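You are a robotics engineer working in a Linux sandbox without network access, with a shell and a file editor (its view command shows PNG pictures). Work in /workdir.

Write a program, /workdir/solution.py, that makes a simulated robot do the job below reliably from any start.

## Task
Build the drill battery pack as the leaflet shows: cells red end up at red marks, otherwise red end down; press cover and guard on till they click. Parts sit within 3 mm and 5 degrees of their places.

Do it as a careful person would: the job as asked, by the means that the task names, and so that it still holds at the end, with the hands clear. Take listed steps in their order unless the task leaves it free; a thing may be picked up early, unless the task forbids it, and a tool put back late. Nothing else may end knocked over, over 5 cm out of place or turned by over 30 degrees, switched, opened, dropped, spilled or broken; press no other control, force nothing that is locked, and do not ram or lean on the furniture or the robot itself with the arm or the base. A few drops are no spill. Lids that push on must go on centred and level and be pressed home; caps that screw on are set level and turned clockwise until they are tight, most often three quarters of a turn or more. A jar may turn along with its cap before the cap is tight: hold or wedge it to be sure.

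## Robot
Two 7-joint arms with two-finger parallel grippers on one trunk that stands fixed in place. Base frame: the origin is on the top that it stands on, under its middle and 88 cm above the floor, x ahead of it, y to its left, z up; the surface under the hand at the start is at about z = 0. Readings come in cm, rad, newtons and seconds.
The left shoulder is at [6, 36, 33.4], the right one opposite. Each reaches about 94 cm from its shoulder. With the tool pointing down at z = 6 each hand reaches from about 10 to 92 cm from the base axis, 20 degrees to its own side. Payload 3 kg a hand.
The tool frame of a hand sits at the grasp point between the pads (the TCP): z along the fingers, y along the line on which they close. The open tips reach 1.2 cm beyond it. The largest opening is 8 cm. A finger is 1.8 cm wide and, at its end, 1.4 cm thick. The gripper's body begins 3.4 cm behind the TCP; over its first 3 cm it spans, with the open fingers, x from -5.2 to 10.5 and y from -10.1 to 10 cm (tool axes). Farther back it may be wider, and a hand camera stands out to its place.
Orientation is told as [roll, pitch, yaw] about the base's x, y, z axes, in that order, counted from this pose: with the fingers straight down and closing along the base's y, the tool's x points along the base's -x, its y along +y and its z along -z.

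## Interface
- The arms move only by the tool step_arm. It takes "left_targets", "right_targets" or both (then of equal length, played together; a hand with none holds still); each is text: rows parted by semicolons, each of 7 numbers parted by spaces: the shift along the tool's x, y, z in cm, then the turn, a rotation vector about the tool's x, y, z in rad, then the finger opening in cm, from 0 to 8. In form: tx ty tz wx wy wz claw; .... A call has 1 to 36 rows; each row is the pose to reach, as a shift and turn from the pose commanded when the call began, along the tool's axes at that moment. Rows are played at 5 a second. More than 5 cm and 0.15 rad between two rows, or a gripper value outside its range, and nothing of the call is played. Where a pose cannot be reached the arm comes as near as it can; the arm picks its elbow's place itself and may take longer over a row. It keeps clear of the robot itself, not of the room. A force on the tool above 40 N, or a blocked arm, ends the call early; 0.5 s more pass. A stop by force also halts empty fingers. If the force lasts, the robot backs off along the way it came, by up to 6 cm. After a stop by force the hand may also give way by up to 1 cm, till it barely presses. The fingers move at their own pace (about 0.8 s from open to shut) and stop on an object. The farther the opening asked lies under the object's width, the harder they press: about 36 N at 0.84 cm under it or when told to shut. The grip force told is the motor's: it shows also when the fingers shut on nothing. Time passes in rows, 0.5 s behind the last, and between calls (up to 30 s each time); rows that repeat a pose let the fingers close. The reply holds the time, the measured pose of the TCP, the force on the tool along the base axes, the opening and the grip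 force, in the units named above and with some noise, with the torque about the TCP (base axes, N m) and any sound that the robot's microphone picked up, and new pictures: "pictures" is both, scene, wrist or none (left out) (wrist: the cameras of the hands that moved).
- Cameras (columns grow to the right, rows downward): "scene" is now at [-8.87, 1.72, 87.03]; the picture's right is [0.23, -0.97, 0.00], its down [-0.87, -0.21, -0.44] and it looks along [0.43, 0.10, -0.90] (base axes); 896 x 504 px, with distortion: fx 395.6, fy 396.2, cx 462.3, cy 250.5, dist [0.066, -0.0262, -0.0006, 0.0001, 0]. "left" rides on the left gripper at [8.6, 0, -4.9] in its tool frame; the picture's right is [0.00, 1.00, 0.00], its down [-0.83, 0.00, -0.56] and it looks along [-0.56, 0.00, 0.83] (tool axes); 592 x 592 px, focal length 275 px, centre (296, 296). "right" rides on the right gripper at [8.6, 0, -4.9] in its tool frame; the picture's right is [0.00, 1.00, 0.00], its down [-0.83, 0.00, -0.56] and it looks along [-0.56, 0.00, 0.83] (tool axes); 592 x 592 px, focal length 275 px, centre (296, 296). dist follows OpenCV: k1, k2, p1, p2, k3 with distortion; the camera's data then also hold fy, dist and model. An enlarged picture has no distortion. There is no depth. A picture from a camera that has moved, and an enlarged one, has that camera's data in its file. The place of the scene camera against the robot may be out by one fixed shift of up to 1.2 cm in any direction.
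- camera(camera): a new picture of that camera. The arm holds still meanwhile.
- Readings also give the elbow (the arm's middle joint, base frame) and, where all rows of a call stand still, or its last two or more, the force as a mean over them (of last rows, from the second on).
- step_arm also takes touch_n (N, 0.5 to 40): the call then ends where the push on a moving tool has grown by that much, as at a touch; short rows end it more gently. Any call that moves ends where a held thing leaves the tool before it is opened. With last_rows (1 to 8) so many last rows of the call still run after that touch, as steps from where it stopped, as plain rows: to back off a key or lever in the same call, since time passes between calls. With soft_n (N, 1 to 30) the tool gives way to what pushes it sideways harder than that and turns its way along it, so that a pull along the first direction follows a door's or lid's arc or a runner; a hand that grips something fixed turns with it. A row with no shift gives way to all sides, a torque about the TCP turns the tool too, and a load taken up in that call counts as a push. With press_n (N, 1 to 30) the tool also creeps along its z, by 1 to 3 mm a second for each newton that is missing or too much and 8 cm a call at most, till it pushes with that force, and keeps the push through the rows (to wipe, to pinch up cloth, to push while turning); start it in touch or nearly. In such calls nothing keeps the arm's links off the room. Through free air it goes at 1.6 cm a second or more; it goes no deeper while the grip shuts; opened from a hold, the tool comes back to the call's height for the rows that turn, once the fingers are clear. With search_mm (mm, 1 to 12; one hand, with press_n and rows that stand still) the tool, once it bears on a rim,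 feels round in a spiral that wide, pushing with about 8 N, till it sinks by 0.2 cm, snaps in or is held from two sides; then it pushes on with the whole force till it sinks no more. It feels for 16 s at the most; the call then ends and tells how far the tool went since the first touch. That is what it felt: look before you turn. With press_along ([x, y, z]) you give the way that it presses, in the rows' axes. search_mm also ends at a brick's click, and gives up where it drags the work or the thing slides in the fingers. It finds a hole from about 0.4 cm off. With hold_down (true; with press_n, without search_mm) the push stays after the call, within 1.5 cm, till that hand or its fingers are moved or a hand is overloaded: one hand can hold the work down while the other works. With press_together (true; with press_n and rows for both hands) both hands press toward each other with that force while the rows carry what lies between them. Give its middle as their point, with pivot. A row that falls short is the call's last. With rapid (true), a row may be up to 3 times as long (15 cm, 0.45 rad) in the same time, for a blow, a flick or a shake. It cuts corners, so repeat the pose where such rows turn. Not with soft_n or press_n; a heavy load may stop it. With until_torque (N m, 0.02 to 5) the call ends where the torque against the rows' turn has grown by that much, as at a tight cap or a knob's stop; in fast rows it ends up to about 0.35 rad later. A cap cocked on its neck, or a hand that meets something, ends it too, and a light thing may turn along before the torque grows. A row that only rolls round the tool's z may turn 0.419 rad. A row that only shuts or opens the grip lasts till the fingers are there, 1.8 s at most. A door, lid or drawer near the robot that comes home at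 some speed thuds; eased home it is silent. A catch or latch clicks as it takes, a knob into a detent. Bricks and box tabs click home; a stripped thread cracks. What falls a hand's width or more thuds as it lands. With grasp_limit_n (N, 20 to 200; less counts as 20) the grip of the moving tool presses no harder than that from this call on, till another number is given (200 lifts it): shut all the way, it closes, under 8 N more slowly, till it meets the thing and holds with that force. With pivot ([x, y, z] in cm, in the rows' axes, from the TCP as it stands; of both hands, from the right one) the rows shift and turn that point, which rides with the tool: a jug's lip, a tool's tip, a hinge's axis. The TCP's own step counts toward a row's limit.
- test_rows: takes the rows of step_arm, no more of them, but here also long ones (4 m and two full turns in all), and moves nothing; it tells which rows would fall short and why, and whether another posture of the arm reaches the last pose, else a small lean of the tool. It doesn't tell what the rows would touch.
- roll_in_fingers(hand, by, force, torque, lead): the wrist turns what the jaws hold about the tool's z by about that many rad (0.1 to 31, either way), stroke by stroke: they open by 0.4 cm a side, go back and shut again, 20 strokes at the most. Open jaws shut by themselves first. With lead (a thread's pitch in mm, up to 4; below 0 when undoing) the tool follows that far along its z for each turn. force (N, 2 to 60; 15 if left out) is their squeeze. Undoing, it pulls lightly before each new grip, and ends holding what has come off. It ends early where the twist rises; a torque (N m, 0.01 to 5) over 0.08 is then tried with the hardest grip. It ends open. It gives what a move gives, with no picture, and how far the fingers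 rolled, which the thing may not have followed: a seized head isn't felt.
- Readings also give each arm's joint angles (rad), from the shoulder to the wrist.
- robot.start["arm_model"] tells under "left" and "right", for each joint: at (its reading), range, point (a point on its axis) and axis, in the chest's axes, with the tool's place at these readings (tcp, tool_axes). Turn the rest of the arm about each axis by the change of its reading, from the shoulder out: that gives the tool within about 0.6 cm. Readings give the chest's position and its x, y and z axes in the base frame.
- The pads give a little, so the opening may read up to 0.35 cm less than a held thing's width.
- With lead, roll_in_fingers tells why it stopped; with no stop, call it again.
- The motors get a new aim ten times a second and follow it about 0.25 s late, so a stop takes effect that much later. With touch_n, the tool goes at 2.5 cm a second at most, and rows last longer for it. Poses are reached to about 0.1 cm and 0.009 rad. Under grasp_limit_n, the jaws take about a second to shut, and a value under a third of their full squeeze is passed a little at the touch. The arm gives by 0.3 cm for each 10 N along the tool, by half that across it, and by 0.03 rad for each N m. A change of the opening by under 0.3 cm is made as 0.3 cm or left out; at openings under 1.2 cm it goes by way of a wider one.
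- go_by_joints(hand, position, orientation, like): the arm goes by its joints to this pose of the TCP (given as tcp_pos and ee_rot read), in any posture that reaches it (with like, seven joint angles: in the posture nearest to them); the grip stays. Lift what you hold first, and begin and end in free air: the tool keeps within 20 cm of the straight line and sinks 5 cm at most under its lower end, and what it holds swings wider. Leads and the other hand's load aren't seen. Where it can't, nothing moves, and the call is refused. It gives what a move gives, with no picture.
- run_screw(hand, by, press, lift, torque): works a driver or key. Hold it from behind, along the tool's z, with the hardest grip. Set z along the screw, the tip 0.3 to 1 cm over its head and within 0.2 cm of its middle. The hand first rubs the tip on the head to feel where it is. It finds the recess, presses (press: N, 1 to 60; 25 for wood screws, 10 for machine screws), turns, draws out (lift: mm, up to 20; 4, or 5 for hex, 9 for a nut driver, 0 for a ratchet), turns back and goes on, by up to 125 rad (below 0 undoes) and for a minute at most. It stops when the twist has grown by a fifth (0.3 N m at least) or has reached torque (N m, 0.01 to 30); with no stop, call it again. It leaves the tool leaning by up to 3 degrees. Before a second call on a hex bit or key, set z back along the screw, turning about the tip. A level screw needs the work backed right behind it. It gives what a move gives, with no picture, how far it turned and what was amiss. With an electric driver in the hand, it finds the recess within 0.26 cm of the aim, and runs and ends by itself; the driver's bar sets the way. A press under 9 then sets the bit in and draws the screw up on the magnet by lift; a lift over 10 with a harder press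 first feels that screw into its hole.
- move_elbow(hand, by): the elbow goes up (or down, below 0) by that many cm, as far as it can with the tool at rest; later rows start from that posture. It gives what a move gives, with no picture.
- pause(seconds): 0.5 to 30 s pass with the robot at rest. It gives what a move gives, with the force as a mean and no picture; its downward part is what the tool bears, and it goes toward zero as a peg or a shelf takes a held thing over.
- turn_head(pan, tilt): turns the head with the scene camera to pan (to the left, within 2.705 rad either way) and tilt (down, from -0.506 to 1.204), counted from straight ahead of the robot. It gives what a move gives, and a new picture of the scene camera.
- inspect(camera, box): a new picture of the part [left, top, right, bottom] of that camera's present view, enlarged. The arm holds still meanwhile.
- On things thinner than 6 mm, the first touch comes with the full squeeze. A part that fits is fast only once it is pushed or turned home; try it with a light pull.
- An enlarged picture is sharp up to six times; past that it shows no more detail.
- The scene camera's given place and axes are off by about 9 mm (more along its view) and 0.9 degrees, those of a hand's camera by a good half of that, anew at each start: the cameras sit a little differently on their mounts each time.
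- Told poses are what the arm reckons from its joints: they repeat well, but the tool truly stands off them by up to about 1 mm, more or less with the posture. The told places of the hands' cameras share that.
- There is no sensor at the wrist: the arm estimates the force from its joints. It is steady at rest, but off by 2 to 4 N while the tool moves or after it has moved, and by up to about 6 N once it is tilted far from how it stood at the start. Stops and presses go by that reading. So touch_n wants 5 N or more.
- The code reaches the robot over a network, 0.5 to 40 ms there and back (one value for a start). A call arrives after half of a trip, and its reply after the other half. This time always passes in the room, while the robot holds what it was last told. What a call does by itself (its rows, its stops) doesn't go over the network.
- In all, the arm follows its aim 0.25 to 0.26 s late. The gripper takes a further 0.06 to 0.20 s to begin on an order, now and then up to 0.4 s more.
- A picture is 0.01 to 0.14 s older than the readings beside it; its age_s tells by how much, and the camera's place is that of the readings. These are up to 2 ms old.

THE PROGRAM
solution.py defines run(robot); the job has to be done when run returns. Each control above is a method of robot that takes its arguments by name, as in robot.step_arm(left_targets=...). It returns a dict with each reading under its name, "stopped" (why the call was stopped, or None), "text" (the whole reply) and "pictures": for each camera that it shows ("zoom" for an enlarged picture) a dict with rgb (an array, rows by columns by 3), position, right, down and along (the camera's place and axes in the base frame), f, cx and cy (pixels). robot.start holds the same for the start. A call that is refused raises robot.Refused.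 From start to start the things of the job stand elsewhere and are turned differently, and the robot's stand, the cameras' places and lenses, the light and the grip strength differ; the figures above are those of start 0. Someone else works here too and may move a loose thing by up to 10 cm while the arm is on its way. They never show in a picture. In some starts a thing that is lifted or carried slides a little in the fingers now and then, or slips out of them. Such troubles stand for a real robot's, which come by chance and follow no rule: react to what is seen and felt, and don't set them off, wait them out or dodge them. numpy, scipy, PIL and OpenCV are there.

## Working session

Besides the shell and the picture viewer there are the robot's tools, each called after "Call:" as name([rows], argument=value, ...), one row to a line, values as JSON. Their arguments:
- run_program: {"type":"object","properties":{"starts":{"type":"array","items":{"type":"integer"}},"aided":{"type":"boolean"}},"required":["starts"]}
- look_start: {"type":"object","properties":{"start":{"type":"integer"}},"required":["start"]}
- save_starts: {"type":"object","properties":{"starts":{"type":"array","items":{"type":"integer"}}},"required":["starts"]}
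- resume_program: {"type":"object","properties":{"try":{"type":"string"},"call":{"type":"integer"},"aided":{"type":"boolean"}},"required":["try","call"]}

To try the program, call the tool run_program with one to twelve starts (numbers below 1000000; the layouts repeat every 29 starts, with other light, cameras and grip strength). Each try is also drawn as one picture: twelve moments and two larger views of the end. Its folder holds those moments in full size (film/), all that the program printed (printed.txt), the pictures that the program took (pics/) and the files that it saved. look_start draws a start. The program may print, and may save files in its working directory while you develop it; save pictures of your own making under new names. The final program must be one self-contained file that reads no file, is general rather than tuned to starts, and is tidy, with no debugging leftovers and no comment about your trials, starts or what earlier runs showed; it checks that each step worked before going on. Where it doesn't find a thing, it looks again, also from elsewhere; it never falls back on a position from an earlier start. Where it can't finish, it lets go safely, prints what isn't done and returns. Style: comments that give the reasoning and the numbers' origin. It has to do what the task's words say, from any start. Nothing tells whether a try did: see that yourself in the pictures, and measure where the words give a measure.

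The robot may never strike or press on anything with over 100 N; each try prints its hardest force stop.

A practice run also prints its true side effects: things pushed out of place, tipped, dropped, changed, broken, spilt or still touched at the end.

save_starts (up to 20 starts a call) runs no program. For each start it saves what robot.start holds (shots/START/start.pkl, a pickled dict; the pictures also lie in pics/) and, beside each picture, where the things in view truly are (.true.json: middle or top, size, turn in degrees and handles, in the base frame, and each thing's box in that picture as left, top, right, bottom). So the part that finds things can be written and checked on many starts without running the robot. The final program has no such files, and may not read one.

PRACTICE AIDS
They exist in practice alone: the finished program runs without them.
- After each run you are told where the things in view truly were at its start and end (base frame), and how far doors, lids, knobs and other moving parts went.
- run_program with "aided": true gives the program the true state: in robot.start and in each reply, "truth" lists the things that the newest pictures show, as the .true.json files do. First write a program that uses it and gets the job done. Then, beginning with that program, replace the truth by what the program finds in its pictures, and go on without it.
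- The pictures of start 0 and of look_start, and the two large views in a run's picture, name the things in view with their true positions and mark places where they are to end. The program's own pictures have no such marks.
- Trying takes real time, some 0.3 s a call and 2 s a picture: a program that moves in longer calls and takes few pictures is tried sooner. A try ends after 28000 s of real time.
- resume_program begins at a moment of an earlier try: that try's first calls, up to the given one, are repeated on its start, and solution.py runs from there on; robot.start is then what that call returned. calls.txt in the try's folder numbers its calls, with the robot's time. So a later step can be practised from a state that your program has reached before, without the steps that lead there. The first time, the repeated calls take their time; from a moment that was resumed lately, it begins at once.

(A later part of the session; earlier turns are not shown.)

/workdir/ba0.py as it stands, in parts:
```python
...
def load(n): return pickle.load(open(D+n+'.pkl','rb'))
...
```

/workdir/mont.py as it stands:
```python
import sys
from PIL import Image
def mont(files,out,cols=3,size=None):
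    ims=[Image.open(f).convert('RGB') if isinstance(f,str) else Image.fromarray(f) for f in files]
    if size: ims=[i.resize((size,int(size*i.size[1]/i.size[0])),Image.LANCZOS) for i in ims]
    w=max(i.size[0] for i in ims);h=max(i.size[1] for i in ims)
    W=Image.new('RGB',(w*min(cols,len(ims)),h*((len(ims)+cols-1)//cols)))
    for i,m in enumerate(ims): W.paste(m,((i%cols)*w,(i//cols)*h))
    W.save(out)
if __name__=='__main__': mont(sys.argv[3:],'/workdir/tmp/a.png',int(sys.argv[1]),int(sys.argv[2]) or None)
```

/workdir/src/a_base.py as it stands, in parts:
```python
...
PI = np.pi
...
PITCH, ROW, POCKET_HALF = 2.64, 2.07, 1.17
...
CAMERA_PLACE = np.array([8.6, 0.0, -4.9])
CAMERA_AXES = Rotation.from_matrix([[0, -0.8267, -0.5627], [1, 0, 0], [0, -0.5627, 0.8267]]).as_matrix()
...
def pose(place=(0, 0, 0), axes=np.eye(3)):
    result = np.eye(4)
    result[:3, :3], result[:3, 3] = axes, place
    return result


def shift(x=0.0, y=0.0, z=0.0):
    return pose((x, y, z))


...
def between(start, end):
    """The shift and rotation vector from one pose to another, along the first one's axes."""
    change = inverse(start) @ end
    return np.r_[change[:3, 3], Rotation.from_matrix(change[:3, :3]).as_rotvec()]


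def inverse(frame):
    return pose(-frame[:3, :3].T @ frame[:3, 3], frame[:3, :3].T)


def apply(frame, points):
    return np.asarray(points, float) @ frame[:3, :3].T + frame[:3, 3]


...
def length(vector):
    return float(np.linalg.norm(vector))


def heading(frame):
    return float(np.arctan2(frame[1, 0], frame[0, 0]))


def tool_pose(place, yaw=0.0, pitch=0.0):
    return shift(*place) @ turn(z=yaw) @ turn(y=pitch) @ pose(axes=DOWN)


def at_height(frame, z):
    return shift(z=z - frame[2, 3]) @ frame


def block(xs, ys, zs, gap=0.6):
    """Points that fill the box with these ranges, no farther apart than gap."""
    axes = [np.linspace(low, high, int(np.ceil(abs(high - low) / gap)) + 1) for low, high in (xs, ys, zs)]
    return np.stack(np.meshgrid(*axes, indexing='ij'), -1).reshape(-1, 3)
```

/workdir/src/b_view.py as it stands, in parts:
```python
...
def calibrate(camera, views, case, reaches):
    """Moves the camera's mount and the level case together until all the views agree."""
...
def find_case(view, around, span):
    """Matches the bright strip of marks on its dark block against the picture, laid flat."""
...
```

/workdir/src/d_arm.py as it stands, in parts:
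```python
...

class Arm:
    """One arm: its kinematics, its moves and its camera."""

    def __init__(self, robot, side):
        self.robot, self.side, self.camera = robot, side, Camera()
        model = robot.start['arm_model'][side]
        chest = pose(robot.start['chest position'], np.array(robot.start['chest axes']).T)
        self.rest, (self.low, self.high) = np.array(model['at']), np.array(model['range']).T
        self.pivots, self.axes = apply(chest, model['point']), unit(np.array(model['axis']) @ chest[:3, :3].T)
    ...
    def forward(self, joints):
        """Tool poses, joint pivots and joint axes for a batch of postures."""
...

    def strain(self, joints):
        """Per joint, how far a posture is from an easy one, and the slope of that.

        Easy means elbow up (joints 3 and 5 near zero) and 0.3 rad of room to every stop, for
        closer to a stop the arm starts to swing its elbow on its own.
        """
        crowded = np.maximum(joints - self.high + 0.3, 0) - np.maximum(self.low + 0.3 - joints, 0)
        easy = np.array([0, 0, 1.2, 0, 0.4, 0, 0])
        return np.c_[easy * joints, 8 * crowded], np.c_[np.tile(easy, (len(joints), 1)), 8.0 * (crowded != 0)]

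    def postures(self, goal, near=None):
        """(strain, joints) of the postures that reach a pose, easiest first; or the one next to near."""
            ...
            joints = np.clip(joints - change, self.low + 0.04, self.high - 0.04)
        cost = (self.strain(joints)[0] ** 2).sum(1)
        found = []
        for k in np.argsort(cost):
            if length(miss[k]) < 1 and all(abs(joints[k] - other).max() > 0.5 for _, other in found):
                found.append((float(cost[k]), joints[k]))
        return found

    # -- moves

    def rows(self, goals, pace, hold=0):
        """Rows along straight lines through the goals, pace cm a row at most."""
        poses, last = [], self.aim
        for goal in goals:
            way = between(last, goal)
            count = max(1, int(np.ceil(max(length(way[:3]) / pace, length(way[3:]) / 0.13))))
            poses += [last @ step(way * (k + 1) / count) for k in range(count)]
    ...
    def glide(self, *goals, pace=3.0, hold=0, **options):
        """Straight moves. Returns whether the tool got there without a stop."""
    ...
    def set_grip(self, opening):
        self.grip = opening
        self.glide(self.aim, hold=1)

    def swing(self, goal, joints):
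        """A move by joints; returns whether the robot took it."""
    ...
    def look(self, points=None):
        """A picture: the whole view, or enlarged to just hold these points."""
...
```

View /workdir/start0/pics/000_scene.png

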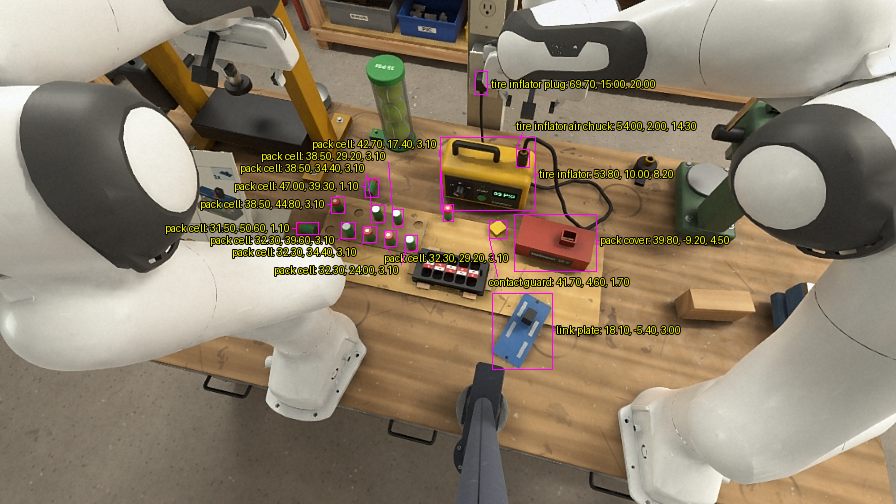

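```bash
cd /workdir && cat runs/010_start2/printed.txt && ls runs/010_start2 runs/010_start2/pics && cat runs/010_start2/calls.txt | cut -c1-200 && python3 -c "
import pickle
s=pickle.load(open('shots/2/start.pkl','rb'))
print(s.keys())
import pprint
pprint.pprint(s['arm_model'])
print(s['text'])
"; cat shots/2/pics/*scene.true.json | head -c 5000
```

```text
left [33.   37.99 52.  ] cost 0.0 [-0.074 -0.873 -0.     2.327 -0.     1.687 -0.074] True dq 0.00 1.5 0.03
right [36.  2. 30.] cost 0.0 [ 0.825 -0.039 -0.001  2.174  0.233  1.222  0.721] True dq 0.17 3.4 0.02
[28.6  13.35  3.3 ] -1.5707963267948963
first 0.9110169491525424 [28.629 13.371  3.301] -1.5668226533769258 [-0.002 -0.013  0.034  0.     0.001  0.   ]
right [35.005  6.371 13.396] cost 0.0 [0.813 0.415 0.02  2.033 0.463 1.165 0.545] True dq 0.03 6.0 0.02
   0.95 [27.948 13.43   3.249] -1.5650 [-0.038 -0.933 -0.153 -0.008  0.004 -0.001]
right [27.511 19.43  15.181] cost 0.0 [ 1.201  0.381  0.     2.052 -0.     0.709  1.201] True dq 0.00 7.7 0.01
   0.96 [27.765 13.421  3.301] -1.5710 [-0.031 -1.136 -0.238 -0.007  0.002  0.005]
right [31.765 13.81  15.796] cost 0.0 [ 1.093  0.288 -0.     2.18  -0.     0.674 -0.477] True dq 0.05 10.9 0.02
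   0.97 [27.84  12.977  3.331] -1.5704 [-0.482 -1.066 -0.236 -0.007  0.003  0.005]
right [27.45  12.977 15.825] cost 0.0 [ 1.158  0.225 -0.     2.275 -0.     0.641 -1.983] True dq 0.06 13.9 0.02
   0.97 [27.825 12.978  3.307] -1.5721 [-0.451 -1.071 -0.221 -0.006  0.002  0.006]
right [40.825 32.978 30.   ] cost 0.0 [ 1.103  0.859 -0.     0.85   0.     1.433 -2.038] False dq 1.42 13.9 0.02
right [40.825 12.978 30.   ] cost 0.0 [ 0.953  0.187 -0.     1.912 -0.     1.043 -2.189] True dq 0.02 15.5 0.05
right [40.825 -9.022 30.   ] cost 0.0 [ 0.659 -0.283 -0.     2.467 -0.     0.958 -2.482] True dq 0.01 17.2 0.03
right [33.825 -9.022 27.   ] cost 0.0 [ 0.666 -0.218 -0.006  2.448  0.254  1.243  0.539] True dq 0.03 22.1 0.02
right [31.825 20.978 27.   ] cost 0.0 [1.034 0.407 0.015 1.66  0.352 1.3   0.915] True dq 0.04 24.3 0.03
right [ 33.   -38.01  52.  ] cost 0.0 [-0.074 -0.873  0.     2.327  0.     1.688 -0.074] True dq 0.01 27.2 0.03
left [36.    20.978 30.   ] cost 0.0 [ 0.407 -0.45  -0.005  2.576  0.118  1.295  0.354] True dq 0.02 28.7 0.02
first 0.9279661016949152 [27.258 13.247  3.277] -1.5703610861989168 [ 0.016  0.251 -0.781  0.001  0.001  0.   ]
left [33.634  6.247 13.372] cost 0.0 [0.671 0.193 0.009 2.375 0.409 1.098 0.394] True dq 0.03 30.9 0.02
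   0.96 [28.038 13.134  3.247] -1.5736 [ 0.042  0.753 -0.501 -0.006 -0.004  0.002]
no ik [27.6   19.134 15.179]
   0.97 [28.18  13.064  3.221] -1.5737 [-0.032  0.87  -0.473 -0.007 -0.004  0.002]
no ik [24.18  12.675 15.716]
   0.98 [28.167 12.93   3.195] -1.5737 [-0.163  0.858 -0.451 -0.006 -0.004  0.002]
left [27.778 12.93  15.69 ] cost 3.8 [ 0.805 -0.346  0.011  2.98   0.008  0.508 -2.333] True dq 0.04 35.9 0.03
   0.84 [28.222 12.982  3.18 ] -1.5740 [-0.112  0.907 -0.435 -0.006 -0.004  0.002]
left [41.222 42.982 36.   ] cost 0.0 [-0.196 -0.615  0.     2.584  0.     1.173 -3.337] True dq 0.05 38.5 0.02
left [38.222 43.982 38.   ] cost 0.0 [-0.243 -0.722  0.     2.603 -0.     1.26  -1.814] True dq 0.03 41.3 0.02
left [36.222 36.982 30.   ] cost 0.0 [-0.027 -0.47   0.     2.584 -0.01   1.426 -0.023] True dq 0.00 44.5 0.03
runs/010_start2:
calls.txt
film
film.png
pics
printed.txt
solution.py
survey.pkl

runs/010_start2/pics:
000_left.json
000_left.png
000_right.json
000_right.png
000_scene.json
000_scene.png
003_right.json
003_right.png
006_zoom.json
006_zoom.png
008_zoom.json
008_zoom.png
010_zoom.json
010_zoom.png
013_zoom.json
013_zoom.png
016_right.json
016_right.png
018_right.json
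018_right.png
021_right.json
021_right.png
023_right.json
023_right.png
027_left.json
027_left.png
029_zoom.json
029_zoom.png
030_zoom.json
030_zoom.png
031_zoom.json
031_zoom.png
034_zoom.json
034_zoom.png
036_left.json
036_left.png
039_left.json
039_left.png
041_left.json
041_left.png
1 1.5 s go_by_joints
2 3.4 s go_by_joints
3 3.4 s camera
4 6.0 s go_by_joints
5 6.0 s inspect
6 7.7 s go_by_joints
7 7.7 s inspect
8 10.9 s go_by_joints
9 10.9 s inspect
10 13.9 s go_by_joints
11 13.9 s inspect
12 15.5 s go_by_joints
13 15.6 s camera
14 17.2 s go_by_joints
15 17.3 s camera
16 22.1 s go_by_joints
17 22.1 s camera
18 24.3 s go_by_joints
19 24.4 s camera
20 27.2 s go_by_joints
21 28.7 s go_by_joints
22 28.8 s camera
23 30.9 s go_by_joints
24 30.9 s inspect
25 31.1 s inspect
26 31.3 s inspect
27 35.9 s go_by_joints
28 35.9 s inspect
29 38.5 s go_by_joints
30 38.5 s camera
31 41.3 s go_by_joints
32 41.4 s camera
33 44.5 s go_by_joints
34 44.6 s camera
dict_keys(['stopped', 'text', 'time', 'left_tcp_pos', 'left_ee_rot', 'left_contact_force', 'left_torque', 'left_opening', 'left_grasp_force', 'left_joint angles', 'left_elbow', 'right_tcp_pos', 'right_ee_rot', 'right_contact_force', 'right_torque', 'right_opening', 'right_grasp_force', 'right_joint angles', 'right_elbow', 'chest position', 'chest axes', 'pictures', 'arm_model'])
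{'left': {'at': [-0.28065,
                 -0.55938,
                 -0.01134,
                 2.54033,
                 -0.00803,
                 1.16012,
                 -0.28833],
          'axis': [[0.0, 0.0, -1.0],
                   [-0.277, 0.9609, 0.0],
                   [0.5098, 0.147, -0.8476],
                   [-0.2863, 0.9581, -0.006],
                   [-0.8793, -0.2602, 0.3989],
                   [-0.2832, 0.9591, 0.0014],
                   [0.0, -0.0014, 1.0]],
          'point': [[6.0, 36.0, 0.0],
                    [6.0, 36.0, 0.0],
                    [-10.11, 31.36, 26.79],
                    [-3.42, 33.38, 31.17],
                    [33.49, 44.36, 23.41],
                    [33.49, 44.36, 23.41],
                    [41.93, 46.87, 12.72]],
          'range': [[-2.86234, 2.86234],
                    [-1.72788, 1.72788],
                    [-2.86234, 2.86234],
                    [0.10472, 3.03687],
                    [-2.86234, 2.86234],
                    [-0.57596, 3.12414],
                    [-3.64774, 2.07694]],
          'slides': [False, False, False, False, False, False, False],
          'tcp': [41.93, 46.88, 2.72],
          'tool_axes': [[-1.0, 0.0012, 0.0],
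                        [0.0012, 1.0, 0.0014],
                        [0.0, 0.0014, -1.0]]},
 'right': {'at': [0.63408,
                  0.39811,
                  0.0747,
                  1.47672,
                  -0.03072,
                  1.26798,
                  0.71262],
           'axis': [[0.0, 0.0, 1.0],
                    [-0.5925, 0.8056, 0.0],
                    [0.3124, 0.2297, 0.9218],
                    [-0.6462, 0.7626, 0.029],
                    [0.7225, 0.6236, -0.2984],
                    [-0.6535, 0.7569, -0.0004],
                    [0.0001, -0.0004, -1.0]],
           'point': [[6.0, -36.0, 0.0],
                     [6.0, -36.0, 0.0],
                     [15.87, -28.74, 29.13],
                     [21.61, -23.75, 25.94],
                     [51.39, 1.61, 22.35],
                     [51.39, 1.61, 22.35],
                     [58.05, 7.36, 11.65]],
           'range': [[-2.86234, 2.86234],
                     [-1.72788, 1.72788],
                     [-2.86234, 2.86234],
                     [0.10472, 3.03687],
                     [-2.86234, 2.86234],
                     [-0.57596, 3.12414],
                     [-3.64774, 2.07694]],
           'slides': [False, False, False, False, False, False, False],
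           'tcp': [58.05, 7.36, 1.65],
           'tool_axes': [[-1.0, 0.0004, -0.0001],
                         [0.0004, 1.0, -0.0004],
                         [0.0001, -0.0004, -1.0]]}}
time: 0.0
left_tcp_pos: [41.94, 46.88, 36.1]
left_ee_rot: [0.002, 0.0, -0.002]
left_contact_force: [0.0, 0.0, 0.0]
left_torque: [0.0, 0.0, 0.0]
left_opening: 8.0
left_grasp_force: 0.0
left_joint angles: [-0.281, -0.559, -0.012, 2.541, -0.009, 1.161, -0.288]
left_elbow: [-3.4, 33.4, 64.59]
right_tcp_pos: [58.02, 7.36, 35.03]
right_ee_rot: [0.0, 0.0, 0.0]
right_contact_force: [0.0, 0.0, 0.0]
right_torque: [0.0, 0.0, 0.0]
right_opening: 8.0
right_grasp_force: 0.0
right_joint angles: [0.634, 0.398, 0.075, 1.477, -0.031, 1.269, 0.712]
right_elbow: [21.6, -23.8, 59.28]
chest position: [0.0, -0.01, 33.4]
chest axes: [[1.0, 0.0, 0.0], [0.0, 1.0, 0.0], [0.0, 0.0, 1.0]]
{"time_s": 0.0, "things": [{"name": "pack cell", "centre": [28.9, 45.4, 3.1], "size": [2.2, 2.2, 4.3], "yaw": -98.0, "tilt": 0, "foot_top_z": [0.9, 5.2], "box": [513, 311, 523, 331]}, {"name": "pack cell", "centre": [32.3, 39.6, 3.1], "size": [2.2, 2.2, 4.3], "yaw": 90.0, "tilt": 180, "foot_top_z": [0.9, 5.2], "box": [518, 301, 527, 317]}, {"name": "pack cell", "centre": [32.3, 34.4, 3.1], "size": [2.2, 2.2, 4.3], "yaw": -90.0, "tilt": 0, "foot_top_z": [0.9, 5.2], "box": [530, 295, 539, 311]}, {"name": "pack cell", "centre": [32.3, 29.2, 3.1], "size": [2.2, 2.2, 4.3], "yaw": -90.0, "tilt": 0, "foot_top_z": [0.9, 5.2], "box": [542, 290, 551, 305]}, {"name": "pack cell", "centre": [32.3, 24.0, 3.1], "size": [2.2, 2.2, 4.3], "yaw": 90.0, "tilt": 180, "foot_top_z": [0.9, 5.2], "box": [552, 285, 561, 300]}, {"name": "pack cell", "centre": [47.0, 45.9, 1.1], "size": [2.2, 2.2, 4.3], "yaw": 90.0, "tilt": 90, "foot_top_z": [-0.2, 2.4]},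 {"name": "pack cell", "centre": [42.6, 37.9, 3.1], "size": [2.2, 2.2, 4.3], "yaw": -40.0, "tilt": 0, "foot_top_z": [0.9, 5.2], "box": [493, 289, 501, 305]}, {"name": "pack cell", "centre": [38.5, 34.4, 3.1], "size": [2.2, 2.2, 4.3], "yaw": 90.0, "tilt": 180, "foot_top_z": [0.9, 5.2], "box": [512, 289, 521, 305]}, {"name": "pack cell", "centre": [38.5, 29.2, 3.1], "size": [2.2, 2.2, 4.3], "yaw": 90.0, "tilt": 180, "foot_top_z": [0.9, 5.2], "box": [524, 284, 532, 299]}, {"name": "pack cell", "centre": [46.0, 14.9, 1.1], "size": [2.2, 2.2, 4.3], "yaw": 89.0, "tilt": 90, "foot_top_z": [0.0, 2.3], "box": [530, 274, 544, 284]}, {"name": "link plate", "centre": [22.2, -9.1, 3.2], "size": [15.4, 6.8, 4.5], "yaw": -164.0, "tilt": 0, "foot_top_z": [0.9, 5.4], "box": [660, 277, 673, 287]}, {"name": "pack cover", "centre": [37.4, -9.2, 4.5], "size": [17.1, 8.3, 7.2], "yaw": -90.0, "tilt": 0, "foot_top_z": [0.9, 8.1], "box": [576, 244, 606, 277]}, {"name": "contact guard", "centre": [23.9, 41.4, 1.7], "size": [3.4, 3.0, 1.5], "yaw": 108.0, "tilt": 0, "foot_top_z": [0.9, 2.4], "box": [536, 321, 552, 334]}, {"name": "tire inflator plug", "centre": [69.7, 15.0, 20.0], "size": [2.8, 3.2, 3.4], "yaw": -90.0, "tilt": 90, "foot_top_z": [18.4, 21.6], "box": [477, 206, 489, 220]}, {"name": "tire inflator air chuck", "centre": [54.0, 2.0, 14.3], "size": [2.5, 2.5, 3.6], "yaw": -90.0, "tilt": 0, "foot_top_z": [12.5, 16.1], "box": [539, 221, 547, 234]}, {"name": "ball pressurizer cap", "centre": [65.0, 37.0, 22.8], "size": [8.6, 8.6, 1.8], "yaw": 90.0, "tilt": 0, "foot_top_z": [21.9, 23.7], "box": [430, 210, 459, 222]}]}
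```

```bash
cd /workdir && python3 mont.py 3 592 runs/010_start2/pics/{003_right,016_right,018_right,023_right,036_left,039_left}.png
```

```text
(no output)
```

View /workdir/tmp/a.png

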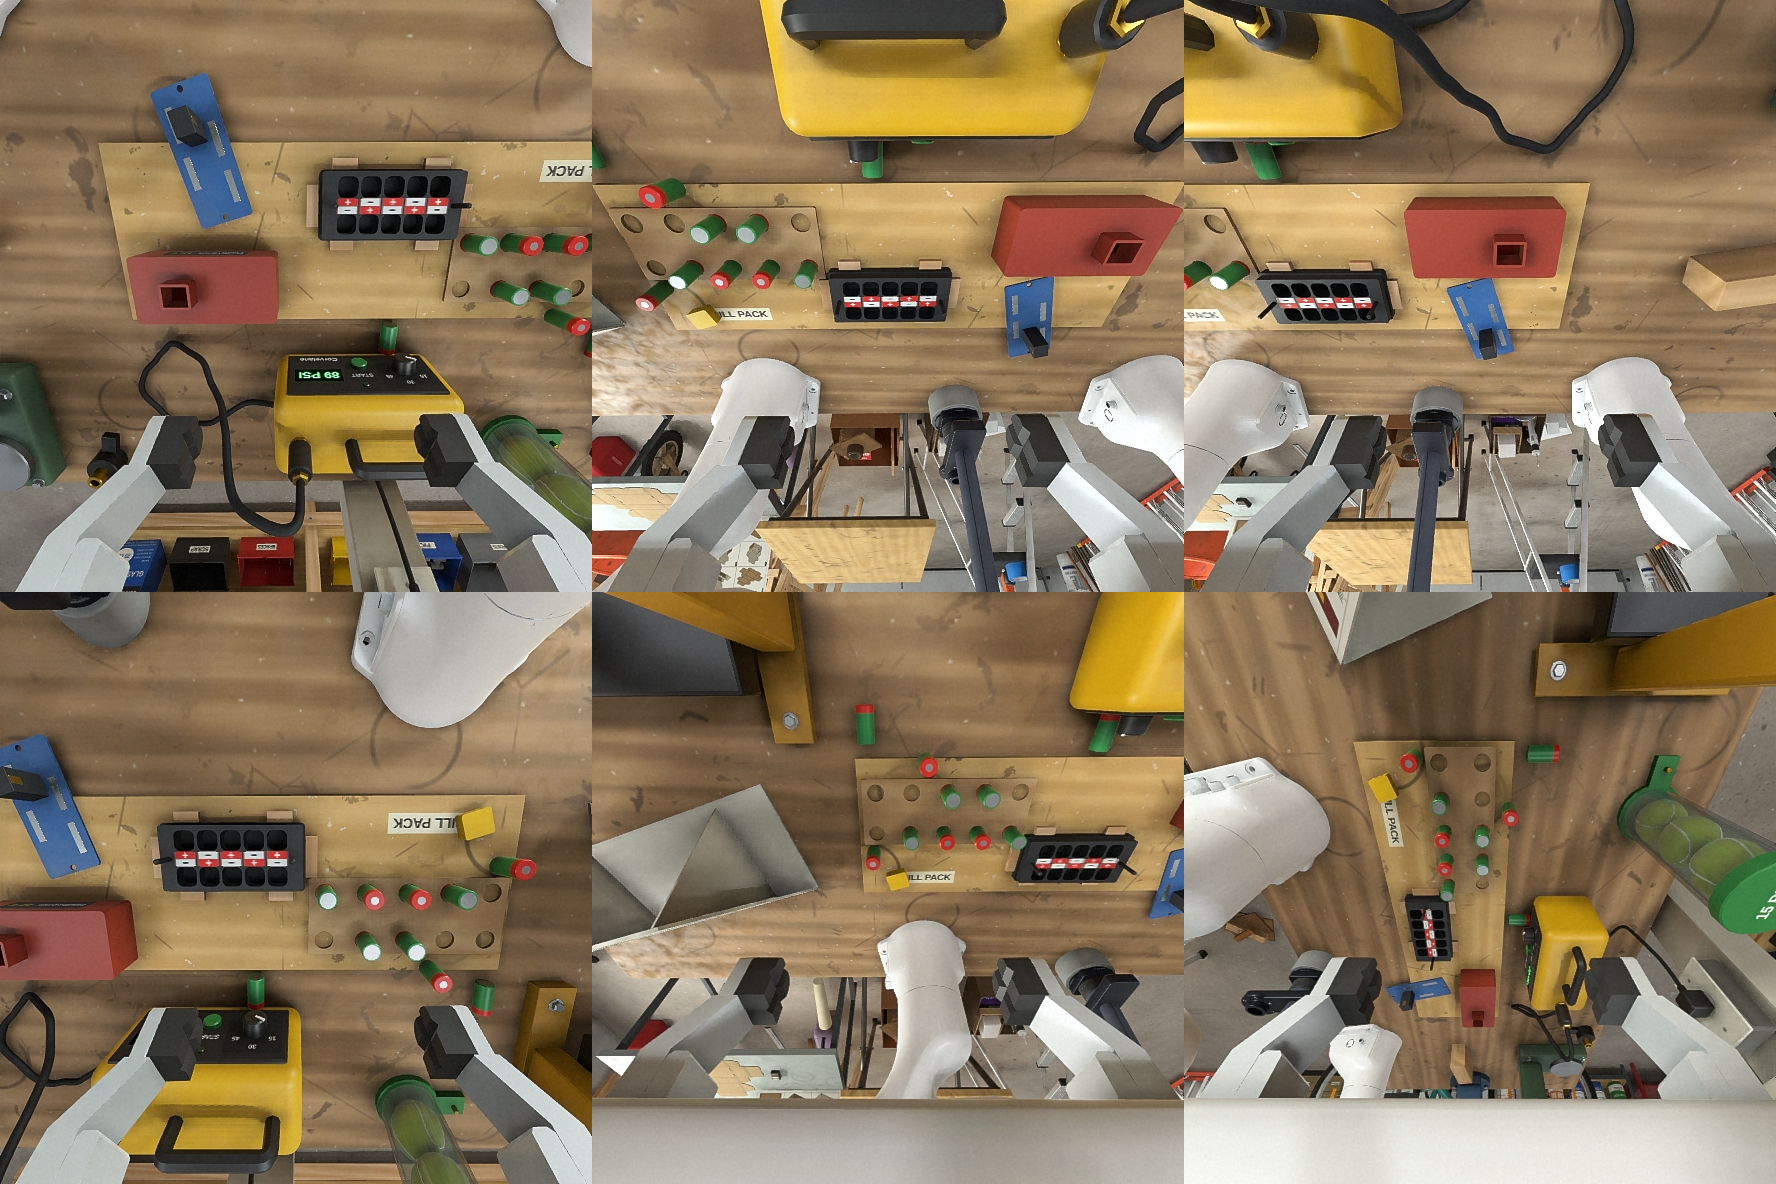

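```bash
cd /workdir && python3 - <<'EOF'
import re
s=open('src/d_arm.py').read()
a=s.index('    def strain(self'); b=s.index('    # -- moves')
new='''    def postures(self, goal):
        """All postures that reach a pose, in closed form, for every 0.04 rad of the last joint.

        Axes 1 to 3 meet in the shoulder and axes 5 and 6 in the wrist. So the distance between
        the two gives joint 4, the shoulder's bearing from the hand gives 5 and 6, and the turn
        that is left gives 1 to 3.
        """
        axes, (shoulder, elbow, wrist, flange) = self.axes, self.pivots[[0, 3, 4, 6]]
        change = goal @ inverse(self.rest_tool)
        q7 = np.tile(np.arange(self.low[6], self.high[6], 0.04) - self.rest[6], 4)
        flips = np.repeat([[1, 1], [1, -1], [-1, 1], [-1, -1]], len(q7) // 4, axis=0).T
        seen = spins(axes[6], q7).apply(apply(inverse(change), shoulder) - flange) + flange - wrist
        upper, lower = shoulder - elbow, wrist - elbow
        with np.errstate(invalid='ignore'):             # NaN marks what is out of reach
            bend = np.arccos((upper @ upper + lower @ lower - (seen ** 2).sum(1)) / (2 * length(upper) * length(lower)))
            now = angle_about(axes[3], upper, lower) % (2 * PI)
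            q4 = 2 * PI - bend - now
            q5, q6 = two_turns(axes[4], axes[5], seen, spins(axes[3], -q4).apply(upper) - lower, flips[0])
            left = Rotation.from_matrix(change[:3, :3]) * (
                spins(axes[3], q4) * spins(axes[4], q5) * spins(axes[5], q6) * spins(axes[6], q7)).inv()
            q1, q2 = two_turns(axes[0], axes[1], axes[2], left.apply(axes[2]), flips[1])
            q3 = angle_about(axes[2], axes[1], ((spins(axes[0], q1) * spins(axes[1], q2)).inv() * left).apply(axes[1]))
            joints = (np.c_[q1, q2, q3, q4, q5, q6, q7] + self.rest - self.low) % (2 * PI) + self.low
            return joints[((joints > self.low + 0.04) & (joints < self.high - 0.04)).all(1)]

    def strain(self, joints):
        """How far postures are from easy ones.

        Easy means elbow up (joints 3 and 5 near zero) and 0.3 rad of room to every stop, for
        closer to a stop the arm starts to swing its elbow on its own.
        """
        crowded = np.maximum(0.3 - np.minimum(self.high - joints, joints - self.low), 0)
        return (1.2 * joints[..., 2]) ** 2 + (0.4 * joints[..., 4]) ** 2 + ((8 * crowded) ** 2).sum(-1)

'''
s=s[:a]+new+s[b:]
helpers='''def spins(axis, angles):
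    return Rotation.from_rotvec(np.outer(np.nan_to_num(angles), axis))


def angle_about(axis, start, end):
    """The angle about an axis from one direction to another."""
    return np.arctan2(np.cross(start, end) @ axis, (start * end).sum(-1) - (start @ axis) * (end @ axis))


def two_turns(outer, inner, start, end, flip):
    """The angles about two square axes that bring start to end; flip picks one of two answers."""
    a, b = end @ outer, start @ inner
    c = flip * np.sqrt((end ** 2).sum(-1) - a ** 2 - b ** 2)
    halfway = a[..., None] * outer + np.asarray(b)[..., None] * inner + c[..., None] * np.cross(outer, inner)
    return angle_about(outer, halfway, end), angle_about(inner, start, halfway)


class Arm:'''
s=s.replace('class Arm:',helpers)
open('src/d_arm.py','w').write(s)
EOF
cat > t_ik.py <<'EOF'
import pickle,time
exec(open('src/a_base.py').read()+open('src/b_view.py').read()+open('src/d_arm.py').read())
np.set_printoptions(precision=2,suppress=True,linewidth=200)
class Rb: start=pickle.load(open('shots/2/start.pkl','rb'))
L,R=Arm(Rb,'left'),Arm(Rb,'right')
for a,T in [(L,L.tool),(R,R.tool),(L,tool_pose((27.6,19.1,15.2))),(L,tool_pose((24.2,12.7,15.7),-PI/2)),(L,tool_pose((28.9,45.4,4.6),0)),(L,tool_pose((28.9,45.4,14),0)),(L,tool_pose((32.3,39.6,4.6),0)),(L,tool_pose((32.3,39.6,14),0)),(L,tool_pose((32.3,39.6,24),0))]:
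    t=time.time(); Q=a.postures(T); dt=time.time()-t
    if not len(Q): print('none'); continue
    F=a.forward(Q)[0]; c=a.strain(Q); k=c.argmin()
    print(len(Q),'%.1fms'%(dt*1e3),'err %.3f %.4f'%(abs(F[:,:3,3]-T[:3,3]).max(),abs(F[:,:3,:3]-T[:3,:3]).max()),'%.2f'%c[k],Q[k])
EOF
python3 t_ik.py
```

```text
92 5.9ms err 0.012 0.0000 0.00 [-0.28 -0.56 -0.01  2.54 -0.01  1.16 -0.29]
47 5.7ms err 0.006 0.0000 0.01 [ 0.63  0.4   0.07  1.48 -0.03  1.27  0.71]
7 6.4ms err 0.010 0.0000 7.20 [-0.36 -1.42  1.42  2.99  1.4   1.44 -0.21]
30 7.1ms err 0.011 0.0000 5.30 [-0.18 -1.28  1.39  2.92  1.33  1.32 -1.53]
110 6.6ms err 0.012 0.0000 1.29 [-0.63  0.31  0.41  2.68  2.56 -0.22 -2.81]
14 5.8ms err 0.009 0.0000 8.64 [ 1.26 -0.26 -1.48  2.7   2.61 -0.53 -2.89]
127 5.6ms err 0.013 0.0000 1.32 [-0.41  0.34  0.44  2.62  2.55 -0.26 -2.57]
8 5.6ms err 0.010 0.0000 9.69 [-1.44  0.21  1.44  2.62  2.71 -0.53 -2.77]
38 5.5ms err 0.010 0.0000 4.51 [ 0.84 -1.43 -1.04  2.95 -1.02  1.53  0.67]
```

```bash
cd /workdir && cat >> t_ik.py <<'EOF'
print('q4 of natural posture; rows r, cols z')
for tilt in (0,.15,.3,.45):
    print('tilt',tilt)
    for r in (20,23,25,27,29,31,33,36):
        row=[]
        for z in (1.3,4.6,9,14,20,26,32):
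            Q=L.postures(tool_pose((6+r,36,z),0,tilt))
            Q=Q[(abs(Q[:,2])<.3)&(abs(Q[:,4])<.6)] if len(Q) else Q
            row.append(Q[L.strain(Q).argmin(),3] if len(Q) else np.nan)
        print(r,np.array(row))
print(tool_pose((0,0,0),0,.3)[:3,2])
EOF
python3 t_ik.py | tail -38
```

```text
q4 of natural posture; rows r, cols z
tilt 0
20 [ nan  nan  nan  nan  nan  nan 2.99]
23 [ nan  nan  nan  nan  nan  nan 2.94]
25 [ nan  nan  nan  nan  nan  nan 2.91]
27 [ nan  nan  nan  nan  nan 2.99 2.88]
29 [2.94 2.99  nan  nan  nan 2.94 2.83]
31 [2.89 2.94  nan  nan 2.97 2.9  2.79]
33 [2.84 2.87 2.94 2.95 2.91 2.84 2.74]
36 [2.75 2.8  2.85 2.85 2.82 2.76 2.66]
tilt 0.15
20 [ nan  nan  nan  nan  nan  nan 2.92]
23 [ nan  nan  nan  nan  nan 2.99 2.87]
25 [2.99  nan  nan  nan  nan 2.94 2.83]
27 [2.93 3.    nan  nan 2.98 2.9  2.78]
29 [2.88 2.94 2.97 2.97 2.93 2.85 2.73]
31 [2.82 2.88 2.91 2.91 2.87 2.79 2.69]
33 [2.79 2.82  nan 2.85 2.81 2.74 2.64]
36 [2.7  2.73 2.75 2.75 2.72 2.65 2.56]
tilt 0.3
20 [ nan  nan  nan  nan  nan 2.97 2.85]
23 [2.97  nan  nan  nan 3.   2.9  2.78]
25 [2.92 2.96 2.99 2.99 2.94 2.85 2.74]
27 [2.86 2.91 2.93 2.93 2.88 2.8  2.69]
29 [2.82 2.85 2.87 2.86 2.82 2.75 2.64]
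31 [2.76 2.79  nan 2.8  2.76 2.69 2.59]
33 [2.7  2.72 2.74 2.74 2.7  2.63 2.54]
36 [2.6  2.63 2.65 2.65 2.61 2.55 2.45]
tilt 0.45
20 [2.97  nan  nan  nan 2.99 2.89 2.77]
23 [2.89 2.93 2.95 2.94 2.9  2.82 2.7 ]
25 [2.84 2.87 2.89 2.88 2.84 2.76 2.66]
27 [2.78 2.8   nan 2.82 2.78 2.71 2.6 ]
29 [2.72 2.74 2.76 2.76 2.72 2.65 2.55]
31 [2.66 2.68 2.7  2.7  2.66 2.59 2.5 ]
33 [2.59 2.62 2.64 2.63 2.6  2.53 2.44]
36 [2.5  2.52 2.54 2.54 2.5  2.44 2.35]
[-0.3   0.   -0.96]
```

```bash
cd /workdir && cat > truth.py <<'EOF'
import json,glob,numpy as np
def things(k):
    out={}
    for f in glob.glob(f'/workdir/shots/{k%29}/pics/*.true.json'):
        for t in json.load(open(f))['things']:
            if 'centre' in t: out[(t['name'],tuple(t['centre']))]=t
    return list(out.values())
EOF
python3 - <<'EOF'
import sys; sys.path.insert(0,'/workdir')
from truth import *
for k in range(29):
    T=things(k); case=[t for t in T if 'case' in t['name']]
    cells=[t for t in T if t['name']=='pack cell']
    s=''
    for c in sorted(cells,key=lambda c:c['centre'][1]):
        x,y,z=c['centre']; rl=np.hypot(x-6,y-36); rr=np.hypot(x-6,y+36)
        kind='L' if c['tilt']==90 else 'U' if c['tilt']==0 else 'D'
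        if kind=='L': s+=' L(%.1f,%.1f,yaw%d,rl%.0f)'%(x,y,c['yaw'],rl)
        elif rr>79: s+=' %s(%.1f,%.1f,rl%.0f,rr%.0f)'%(kind,x,y,rl,rr)
    g=[t for t in T if 'guard' in t['name']]
    print(k,len(cells),s,'| G',[(t['centre'][:2],t['tilt']) for t in g])
EOF
```

```text
0 10  L(47.0,39.3,yaw91,rl41) D(32.3,39.6,rl27,rr80) U(38.5,44.8,rl34,rr87) L(31.5,50.6,yaw177,rl29) | G [([41.7, 4.6], 0)]
1 10  U(42.6,37.3,rl37,rr82) U(32.3,39.8,rl27,rr80) U(44.2,44.4,rl39,rr89) | G [([20.7, 28.6], 0)]
2 10  L(46.0,14.9,yaw89,rl45) U(42.6,37.9,rl37,rr82) D(32.3,39.6,rl27,rr80) U(28.9,45.4,rl25,rr85) L(47.0,45.9,yaw90,rl42) | G [([23.9, 41.4], 0)]
3 10  D(32.3,39.6,rl27,rr80) U(38.5,39.6,rl33,rr82) U(32.3,44.8,rl28,rr85) U(38.5,44.8,rl34,rr87) | G [([44.5, 13.7], 15)]
4 10  U(44.3,37.3,rl38,rr83) D(32.3,39.6,rl27,rr80) U(38.5,39.6,rl33,rr82) U(32.3,44.8,rl28,rr85) | G [([35.4, 18.3], 0)]
5 10  D(32.3,39.6,rl27,rr80) U(42.6,40.1,rl37,rr84) U(28.2,44.2,rl24,rr83) U(38.5,44.8,rl34,rr87) | G [([44.6, 44.6], 21)]
6 10  D(32.3,39.6,rl27,rr80) U(38.5,39.6,rl33,rr82) U(29.2,46.1,rl25,rr85) U(42.2,46.5,rl38,rr90) | G [([42.9, 20.7], 0)]
7 10  L(46.0,19.5,yaw93,rl43) | G [([24.2, 17.0], 0)]
8 10  L(46.6,36.6,yaw-90,rl41) U(38.9,44.2,rl34,rr87) L(28.9,46.5,yaw1,rl25) | G [([27.7, -3.7], 0)]
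9 10  D(32.3,39.6,rl27,rr80) U(38.5,39.6,rl33,rr82) U(32.3,44.8,rl28,rr85) L(38.0,51.5,yaw176,rl36) | G [([43.8, 39.3], 27)]
10 10  L(46.0,13.5,yaw90,rl46) U(41.6,35.7,rl36,rr80) L(30.9,41.5,yaw-1,rl26) | G [([41.9, -7.6], 0)]
11 10  U(38.5,39.8,rl33,rr82) L(34.5,46.8,yaw-3,rl30) | G [([35.8, 0.7], 0)]
12 10  D(32.3,39.6,rl27,rr80) U(38.5,39.6,rl33,rr82) L(46.3,41.4,yaw-90,rl41) U(32.3,44.8,rl28,rr85) | G [([36.3, 18.7], 0)]
13 10  D(32.3,39.6,rl27,rr80) U(44.2,40.6,rl38,rr86) L(30.2,51.2,yaw0,rl29) L(36.8,51.5,yaw-1,rl34) | G [([42.9, 17.2], 0)]
14 10  D(32.3,39.6,rl27,rr80) L(46.2,42.5,yaw88,rl41) U(35.5,48.9,rl32,rr90) U(28.7,49.4,rl26,rr88) | G [([20.3, 29.8], 24)]
15 10  D(32.3,39.6,rl27,rr80) U(38.5,39.6,rl33,rr82) L(46.3,41.7,yaw-91,rl41) U(29.2,43.8,rl24,rr83) | G [([22.8, 27.6], 0)]
16 10  D(32.3,39.6,rl27,rr80) U(38.5,39.6,rl33,rr82) U(32.3,44.8,rl28,rr85) U(30.3,49.4,rl28,rr89) | G [([23.2, 0.3], 0)]
17 10  U(44.5,38.9,rl39,rr84) D(32.3,39.6,rl27,rr80) U(41.8,43.5,rl37,rr87) U(28.2,46.5,rl25,rr85) | G [([36.6, 5.9], 0)]
18 10  L(46.5,32.8,yaw90,rl41) U(28.6,39.7,rl23,rr79) U(41.9,40.1,rl36,rr84) | G [([22.4, 32.2], 0)]
19 10  U(44.3,39.2,rl38,rr84) D(32.3,39.6,rl27,rr80) U(32.3,44.8,rl28,rr85) L(36.6,51.9,yaw-178,rl34) | G [([22.3, 37.1], 0)]
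20 10  L(46.2,23.8,yaw-90,rl42) D(32.3,39.6,rl27,rr80) L(46.3,40.8,yaw91,rl41) U(32.3,44.8,rl28,rr85) U(37.3,49.0,rl34,rr91) | G [([44.4, 14.9], 15)]
21 10  D(32.3,39.6,rl27,rr80) U(38.5,39.6,rl33,rr82) U(28.7,45.6,rl25,rr85) U(37.0,49.4,rl34,rr91) | G [([36.2, 12.9], 0)]
22 10  D(32.3,39.6,rl27,rr80) U(38.5,39.6,rl33,rr82) U(38.5,44.8,rl34,rr87) U(36.0,49.3,rl33,rr90) | G [([42.7, 8.7], 0)]
23 10  D(32.3,39.6,rl27,rr80) U(38.5,39.6,rl33,rr82) U(29.7,49.2,rl27,rr88) U(36.1,49.3,rl33,rr90) | G [([41.1, 13.9], 0)]
24 10  U(38.3,39.4,rl32,rr82) | G [([35.6, 2.2], 0)]
25 10  D(32.3,39.6,rl27,rr80) U(38.5,39.6,rl33,rr82) U(38.5,44.8,rl34,rr87) U(36.7,48.7,rl33,rr90) | G [([35.7, 8.8], 0)]
26 10  L(45.3,15.3,yaw-86,rl44) U(44.4,35.6,rl38,rr81) D(32.3,39.6,rl27,rr80) U(32.3,44.8,rl28,rr85) U(42.9,45.3,rl38,rr89) | G [([23.5, 26.4], 0)]
27 10  U(41.5,39.5,rl36,rr83) D(32.3,39.6,rl27,rr80) U(32.3,44.8,rl28,rr85) U(38.5,44.8,rl34,rr87) | G [([19.3, 28.2], 21)]
28 10  D(32.3,39.6,rl27,rr80) U(38.5,39.6,rl33,rr82) U(32.3,44.8,rl28,rr85) U(38.5,44.8,rl34,rr87) | G [([20.2, 31.2], 23)]
```

```bash
cd /workdir && cat > src/dev_common.py <<'EOF'

import pickle,time
np.set_printoptions(precision=3,suppress=True,linewidth=200)
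def go(a,T,quiet=False):
    Q=a.postures(T)
    if not len(Q): print('no ik',T[:3,3]); return False
    c=a.strain(Q)+.05*((Q-a.joints)**2).sum(1); q=Q[c.argmin()]
    ok=a.swing(T,q)
    if not quiet or not ok: print(a.side,'go',T[:3,3],'cost %.1f'%a.strain(q),q,ok,'dq %.2f'%abs(q-a.joints).max(),a.reply['time'])
    return ok
def park(a):
    s=a.pivots[0]; go(a,tool_pose((s[0]+27,s[1]+np.sign(s[1])*2,52)),True)
def aimcam(target,dist,yaw,pitch,off):
    T=tool_pose((0,0,0),yaw,pitch); c=T@pose(CAMERA_PLACE,CAMERA_AXES)
    return shift(*(target-apply(c,(off[0],off[1],dist))))@T
def say(a,what):
    r=a.reply
    print(what,a.side,'tcp',a.tool[:3,3],'lag',between(a.aim,a.tool),'F',a.force,'open',a.opening,r[a.side+'_grasp_force'],'stop',r['stopped'],'q',a.joints,'| ',[l for l in r['text'].split('\n') if not l.startswith(('left_','right_','time','chest','head','truth'))][:3])
def save(name,v):
    pickle.dump((dict(rgb=v.raw,f=v.focal,cx=v.centre[0]+.5,cy=v.centre[1]+.5),v.tool,v.opening,v.camera.mount),open(name+'.pkl','wb'))
    cv2.imwrite('my_'+name+'.png',v.raw[...,::-1])
EOF
cat > src/dev_x1.py <<'EOF'
def run(robot):
    L,R=Arm(robot,'left'),Arm(robot,'right')
    park(L)
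    go(R,tool_pose((36,2,30),0,.3))
    v=R.look(); case=find_case(v,(30,2),32); views=[v]
    case,sh=calibrate(R.camera,views,case,(.5,.3,.15))
    for yaw,pitch,dist,off in[(0,.6,19,(7,-2)),(PI/2,0,19,(4,-3)),(PI,.0,19,(0,-3))]:
        go(R,aimcam(case[:3,3],dist,yaw,pitch,off),True); views.append(R.look(apply(case,block((-9,9),(-5,5),(0,0),20))))
        case,sh=calibrate(R.camera,views,case,(.6,.3,.15,.1))
    print('case',sh,case[:3,3],heading(case),between(pose(CAMERA_PLACE,CAMERA_AXES),R.camera.mount))
    pickle.dump((case,R.camera.mount),open('case.pkl','wb'))
    def insert(col,row,depth,name):
        P=apply(case,(col*PITCH,row*ROW,0))
        T=tool_pose((P[0],P[1],3.3+4.3-depth+2.5),heading(case)+PI)
        go(R,at_height(T,17)); R.glide(T,hold=1); say(R,'above'); save(name,R.look())
        R.glide(at_height(T,3.3+4.3-depth+.3),hold=1); say(R,'near'); save(name+'b',R.look(block((-2.5,2.5),(-2.5,2.5),(-2,5),20)@R.tool[:3,:3].T+R.tool[:3,3]))
        R.glide(at_height(T,3.5),pace=.4,touch_n=8); say(R,'down')
        R.glide(R.aim,hold=2); say(R,'rest')
        R.set_grip(2.9); say(R,'open')
        R.glide(at_height(R.aim,17)); 
    # 1: direct
    R.grip=3.6; T=tool_pose((32.3,24,5.2-.5),0)
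    go(R,at_height(T,17)); R.glide(at_height(T,9),hold=1); save('hover1',R.look())
    R.glide(T,touch_n=8,hold=1); say(R,'at cell'); R.set_grip(0); say(R,'grip'); save('grip1',R.look())
    R.glide(at_height(T,17)); say(R,'lifted')
    insert(-2,1,.5,'in1')
    park(R)
    # 2: flip
    L.grip=3.6; T=tool_pose((42.6,37.9,5.2-.5),0)
    go(L,at_height(T,22)); L.glide(at_height(T,9),hold=1)
    L.glide(T,touch_n=8,hold=1); say(L,'at cell'); L.set_grip(0); say(L,'grip')
    L.glide(at_height(T,22)); say(L,'lifted')
    H=np.array([34,3,26.])
    G=pose(H,np.array([[0,0,1],[-1,0,0],[0,-1,0]]).T)   # x up, z toward -y
    K=pose(H+(0,-3.3,0),np.array([[0,0,1],[1,0,0],[0,1,0]]).T)
    go(L,G); R.grip=3.6; go(R,K@shift(z=-8)); R.glide(K@shift(z=-4),hold=1); say(R,'pre'); save('ho_r',R.look()); save('ho_l',L.look())
    R.glide(K,pace=.5,touch_n=8,hold=1); say(R,'there'); save('ho_r2',R.look())
    R.set_grip(0); say(R,'grip'); L.set_grip(3.6); say(L,'let go'); L.glide(L.aim@shift(z=-8)); say(L,'back')
    park(L)
    insert(0,1,.5,'in2')
    # probe of the hand's thickness at the inflator
    R.grip=0
    T=tool_pose((41.5,3.5,6.3),0); go(R,at_height(T,22))
    save('after',R.look())
EOF
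cat src/a_base.py src/b_view.py src/d_arm.py src/dev_common.py src/dev_x1.py > solution.py
```

```text
(no output)
```

Call:
run_program(starts=[2])

```text
start 2: the program ran to its end; ended at 78 s after 53 calls; force stops 0; side effects: none; picture: runs/011_start2/film.png
truly, at the start (base frame, cm): pack cell middle [28.9, 45.4, 3.1], turned -98.0 degrees; pack cell middle [32.3, 39.6, 3.1], turned 90.0 degrees; pack cell middle [32.3, 34.4, 3.1], turned -90.0 degrees; pack cell middle [32.3, 29.2, 3.1], turned -90.0 degrees; pack cell middle [32.3, 24.0, 3.1], turned 90.0 degrees; pack cell middle [47.0, 45.9, 1.1], turned 90.0 degrees; pack cell middle [42.6, 37.9, 3.1], turned -40.0 degrees; pack cell middle [38.5, 34.4, 3.1], turned 90.0 degrees; pack cell middle [38.5, 29.2, 3.1], turned 90.0 degrees; pack cell middle [46.0, 14.9, 1.1], turned 89.0 degrees; link plate middle [22.2, -9.1, 3.2], turned -164.0 degrees; pack cover middle [37.4, -9.2, 4.5], turned -90.0 degrees; contact guard middle [23.9, 41.4, 1.7], turned 108.0 degrees; tire inflator plug middle [69.7, 15.0, 20.0], turned -90.0 degrees; tire inflator air chuck middle [54.0, 2.0, 14.3], turned -90.0 degrees; ball pressurizer cap middle [65.0, 37.0, 22.8], turned 90.0 degrees
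truly, at the end (base frame, cm): pack cell middle [28.9, 45.4, 3.1], turned -99.0 degrees; pack cell middle [32.3, 39.6, 3.1], turned 90.0 degrees; pack cell middle [32.3, 34.4, 3.1], turned -90.0 degrees; pack cell middle [32.3, 29.2, 3.1], turned -90.0 degrees; pack cell middle [29.9, 18.3, 3.5], turned -180.0 degrees; pack cell middle [29.9, 13.0, 3.5], turned 129.0 degrees; pack cell middle [38.5, 34.4, 3.1], turned 90.0 degrees; pack cell middle [38.5, 29.2, 3.1], turned 90.0 degrees; pack cell middle [46.0, 14.9, 1.1], turned 89.0 degrees; link plate middle [22.2, -9.1, 3.2], turned -164.0 degrees; pack cover middle [37.4, -9.2, 4.5], turned -90.0 degrees; contact guard middle [23.9, 41.4, 1.7], turned 108.0 degrees; tire inflator air chuck middle [54.0, 2.0, 14.3], turned -90.0 degrees; tire inflator start button middle [47.9, 10.0, 4.8], slid to -0.0 (shut 0.0, open 0.4); tire inflator pressure dial middle [47.2, 15.5, 6.0], turned to 0.0 degrees (shut 0.0, open 120.0); tire inflator middle [53.8, 10.0, 8.2], turned -90.0 degrees
truly, parts that move: tire inflator start button slides from 0 (shut) to 4 (open) mm: -0 at the start, -0 to -0 on the way, -0 at the end; tire inflator pressure dial turns from 0 (shut) to 120 (open) degrees: 0 at the start, 0 to 0 on the way, 0 at the end; arbor press lever turns from 0 (shut) to 110 (open) degrees: -0 at the start, -0 to -0 on the way, -0 at the end; arbor press ram slides from 0 (shut) to 60 (open) mm: -0 at the start, -0 to -0 on the way, -0 at the end
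.014]"]
grip right tcp [34.01 -0.29 25.97] lag [-0.03  0.01  0.01 -0.    0.   -0.  ] F [ 4.6 -3.3 -2.1] open 2.13 38.9 stop None q [ 0.588 -0.089 -0.044  2.798  2.073  1.346  0.375] |  ["right joints allow a turn about the tool's z of: [1.571, -4.014]"]
let go left tcp [33.97  2.98 25.99] lag [-0.01   0.03   0.02  -0.004  0.    -0.   ] F [ 0.4 -0.9  0.4] open 3.63 0.1 stop None q [ 0.29  -0.127  0.173  2.843  2.     1.403  0.391] |  ["left joints allow a turn about the tool's z of: [4.014, -1.571]"]
back left tcp [33.95 11.   26.01] lag [ 0.01   0.05   0.    -0.003 -0.003  0.002] F [ 0.3 -1.3  2.2] open 3.63 0.1 stop None q [ 0.147 -0.199  0.028  2.925  1.73   1.503  0.407] |  ["left joints allow a turn about the tool's z of: [4.014, -1.571]"]
right go [29.898 12.978 17.   ] cost 0.0 [ 1.088  0.226  0.029  2.234 -0.011  0.681 -0.448] True dq 0.03 67.7
above right tcp [29.88 12.98  9.58] lag [-0.003  0.018  0.02   0.002  0.     0.003] F [0.6 0.7 0.5] open 2.13 38.9 stop None q [ 1.056  0.386  0.058  2.238 -0.045  0.518 -0.419] |  ["right joints allow a turn about the tool's z of: [3.142, -3.84]"]
near right tcp [29.88 12.94  7.35] lag [0.037 0.018 0.05  0.002 0.    0.003] F [ 0.9 -1.1  0.5] open 2.13 39.5 stop None q [ 1.091  0.438  0.024  2.232 -0.026  0.471 -0.433] |  ["right joints allow a turn about the tool's z of: [3.142, -3.84]"]
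down right tcp [29.94 12.97  5.12] lag [0. 0. 0. 0. 0. 0.] F [1.8 0.1 1. ] open 2.13 39.3 stop stopped in row 8 (right hand): the force on the tool changed by as much as was asked; the commanded pose now lies on the row's line, as far along as the tool got q [ 1.087  0.494  0.026  2.218 -0.033  0.429 -0.429] |  ["right joints allow a turn about the tool's z of: [3.142, -3.84]", "stopped in row 8 (right hand): the force on the tool changed by as much as was asked; the commanded pose now lies on the row's line, as far along as the tool got"]
rest right tcp [29.92 12.97  5.12] lag [ 0.     0.02  -0.    -0.002  0.     0.   ] F [1.6 0.2 0.8] open 2.13 38.7 stop None q [ 1.087  0.494  0.026  2.22  -0.033  0.429 -0.429] |  ["right joints allow a turn about the tool's z of: [3.142, -3.84]"]
open right tcp [29.92 12.97  5.12] lag [ 0.    0.02 -0.    0.    0.    0.  ] F [ 1.7  0.1 -0.1] open 2.93 0.1 stop None q [ 1.087  0.494  0.026  2.22  -0.033  0.429 -0.429] |  ["right joints allow a turn about the tool's z of: [3.142, -3.84]"]
right go [41.5  3.5 22. ] cost 0.0 [ 0.904  0.099 -0.066  2.257  0.009  0.785  0.832] True dq 0.08 78.3
```

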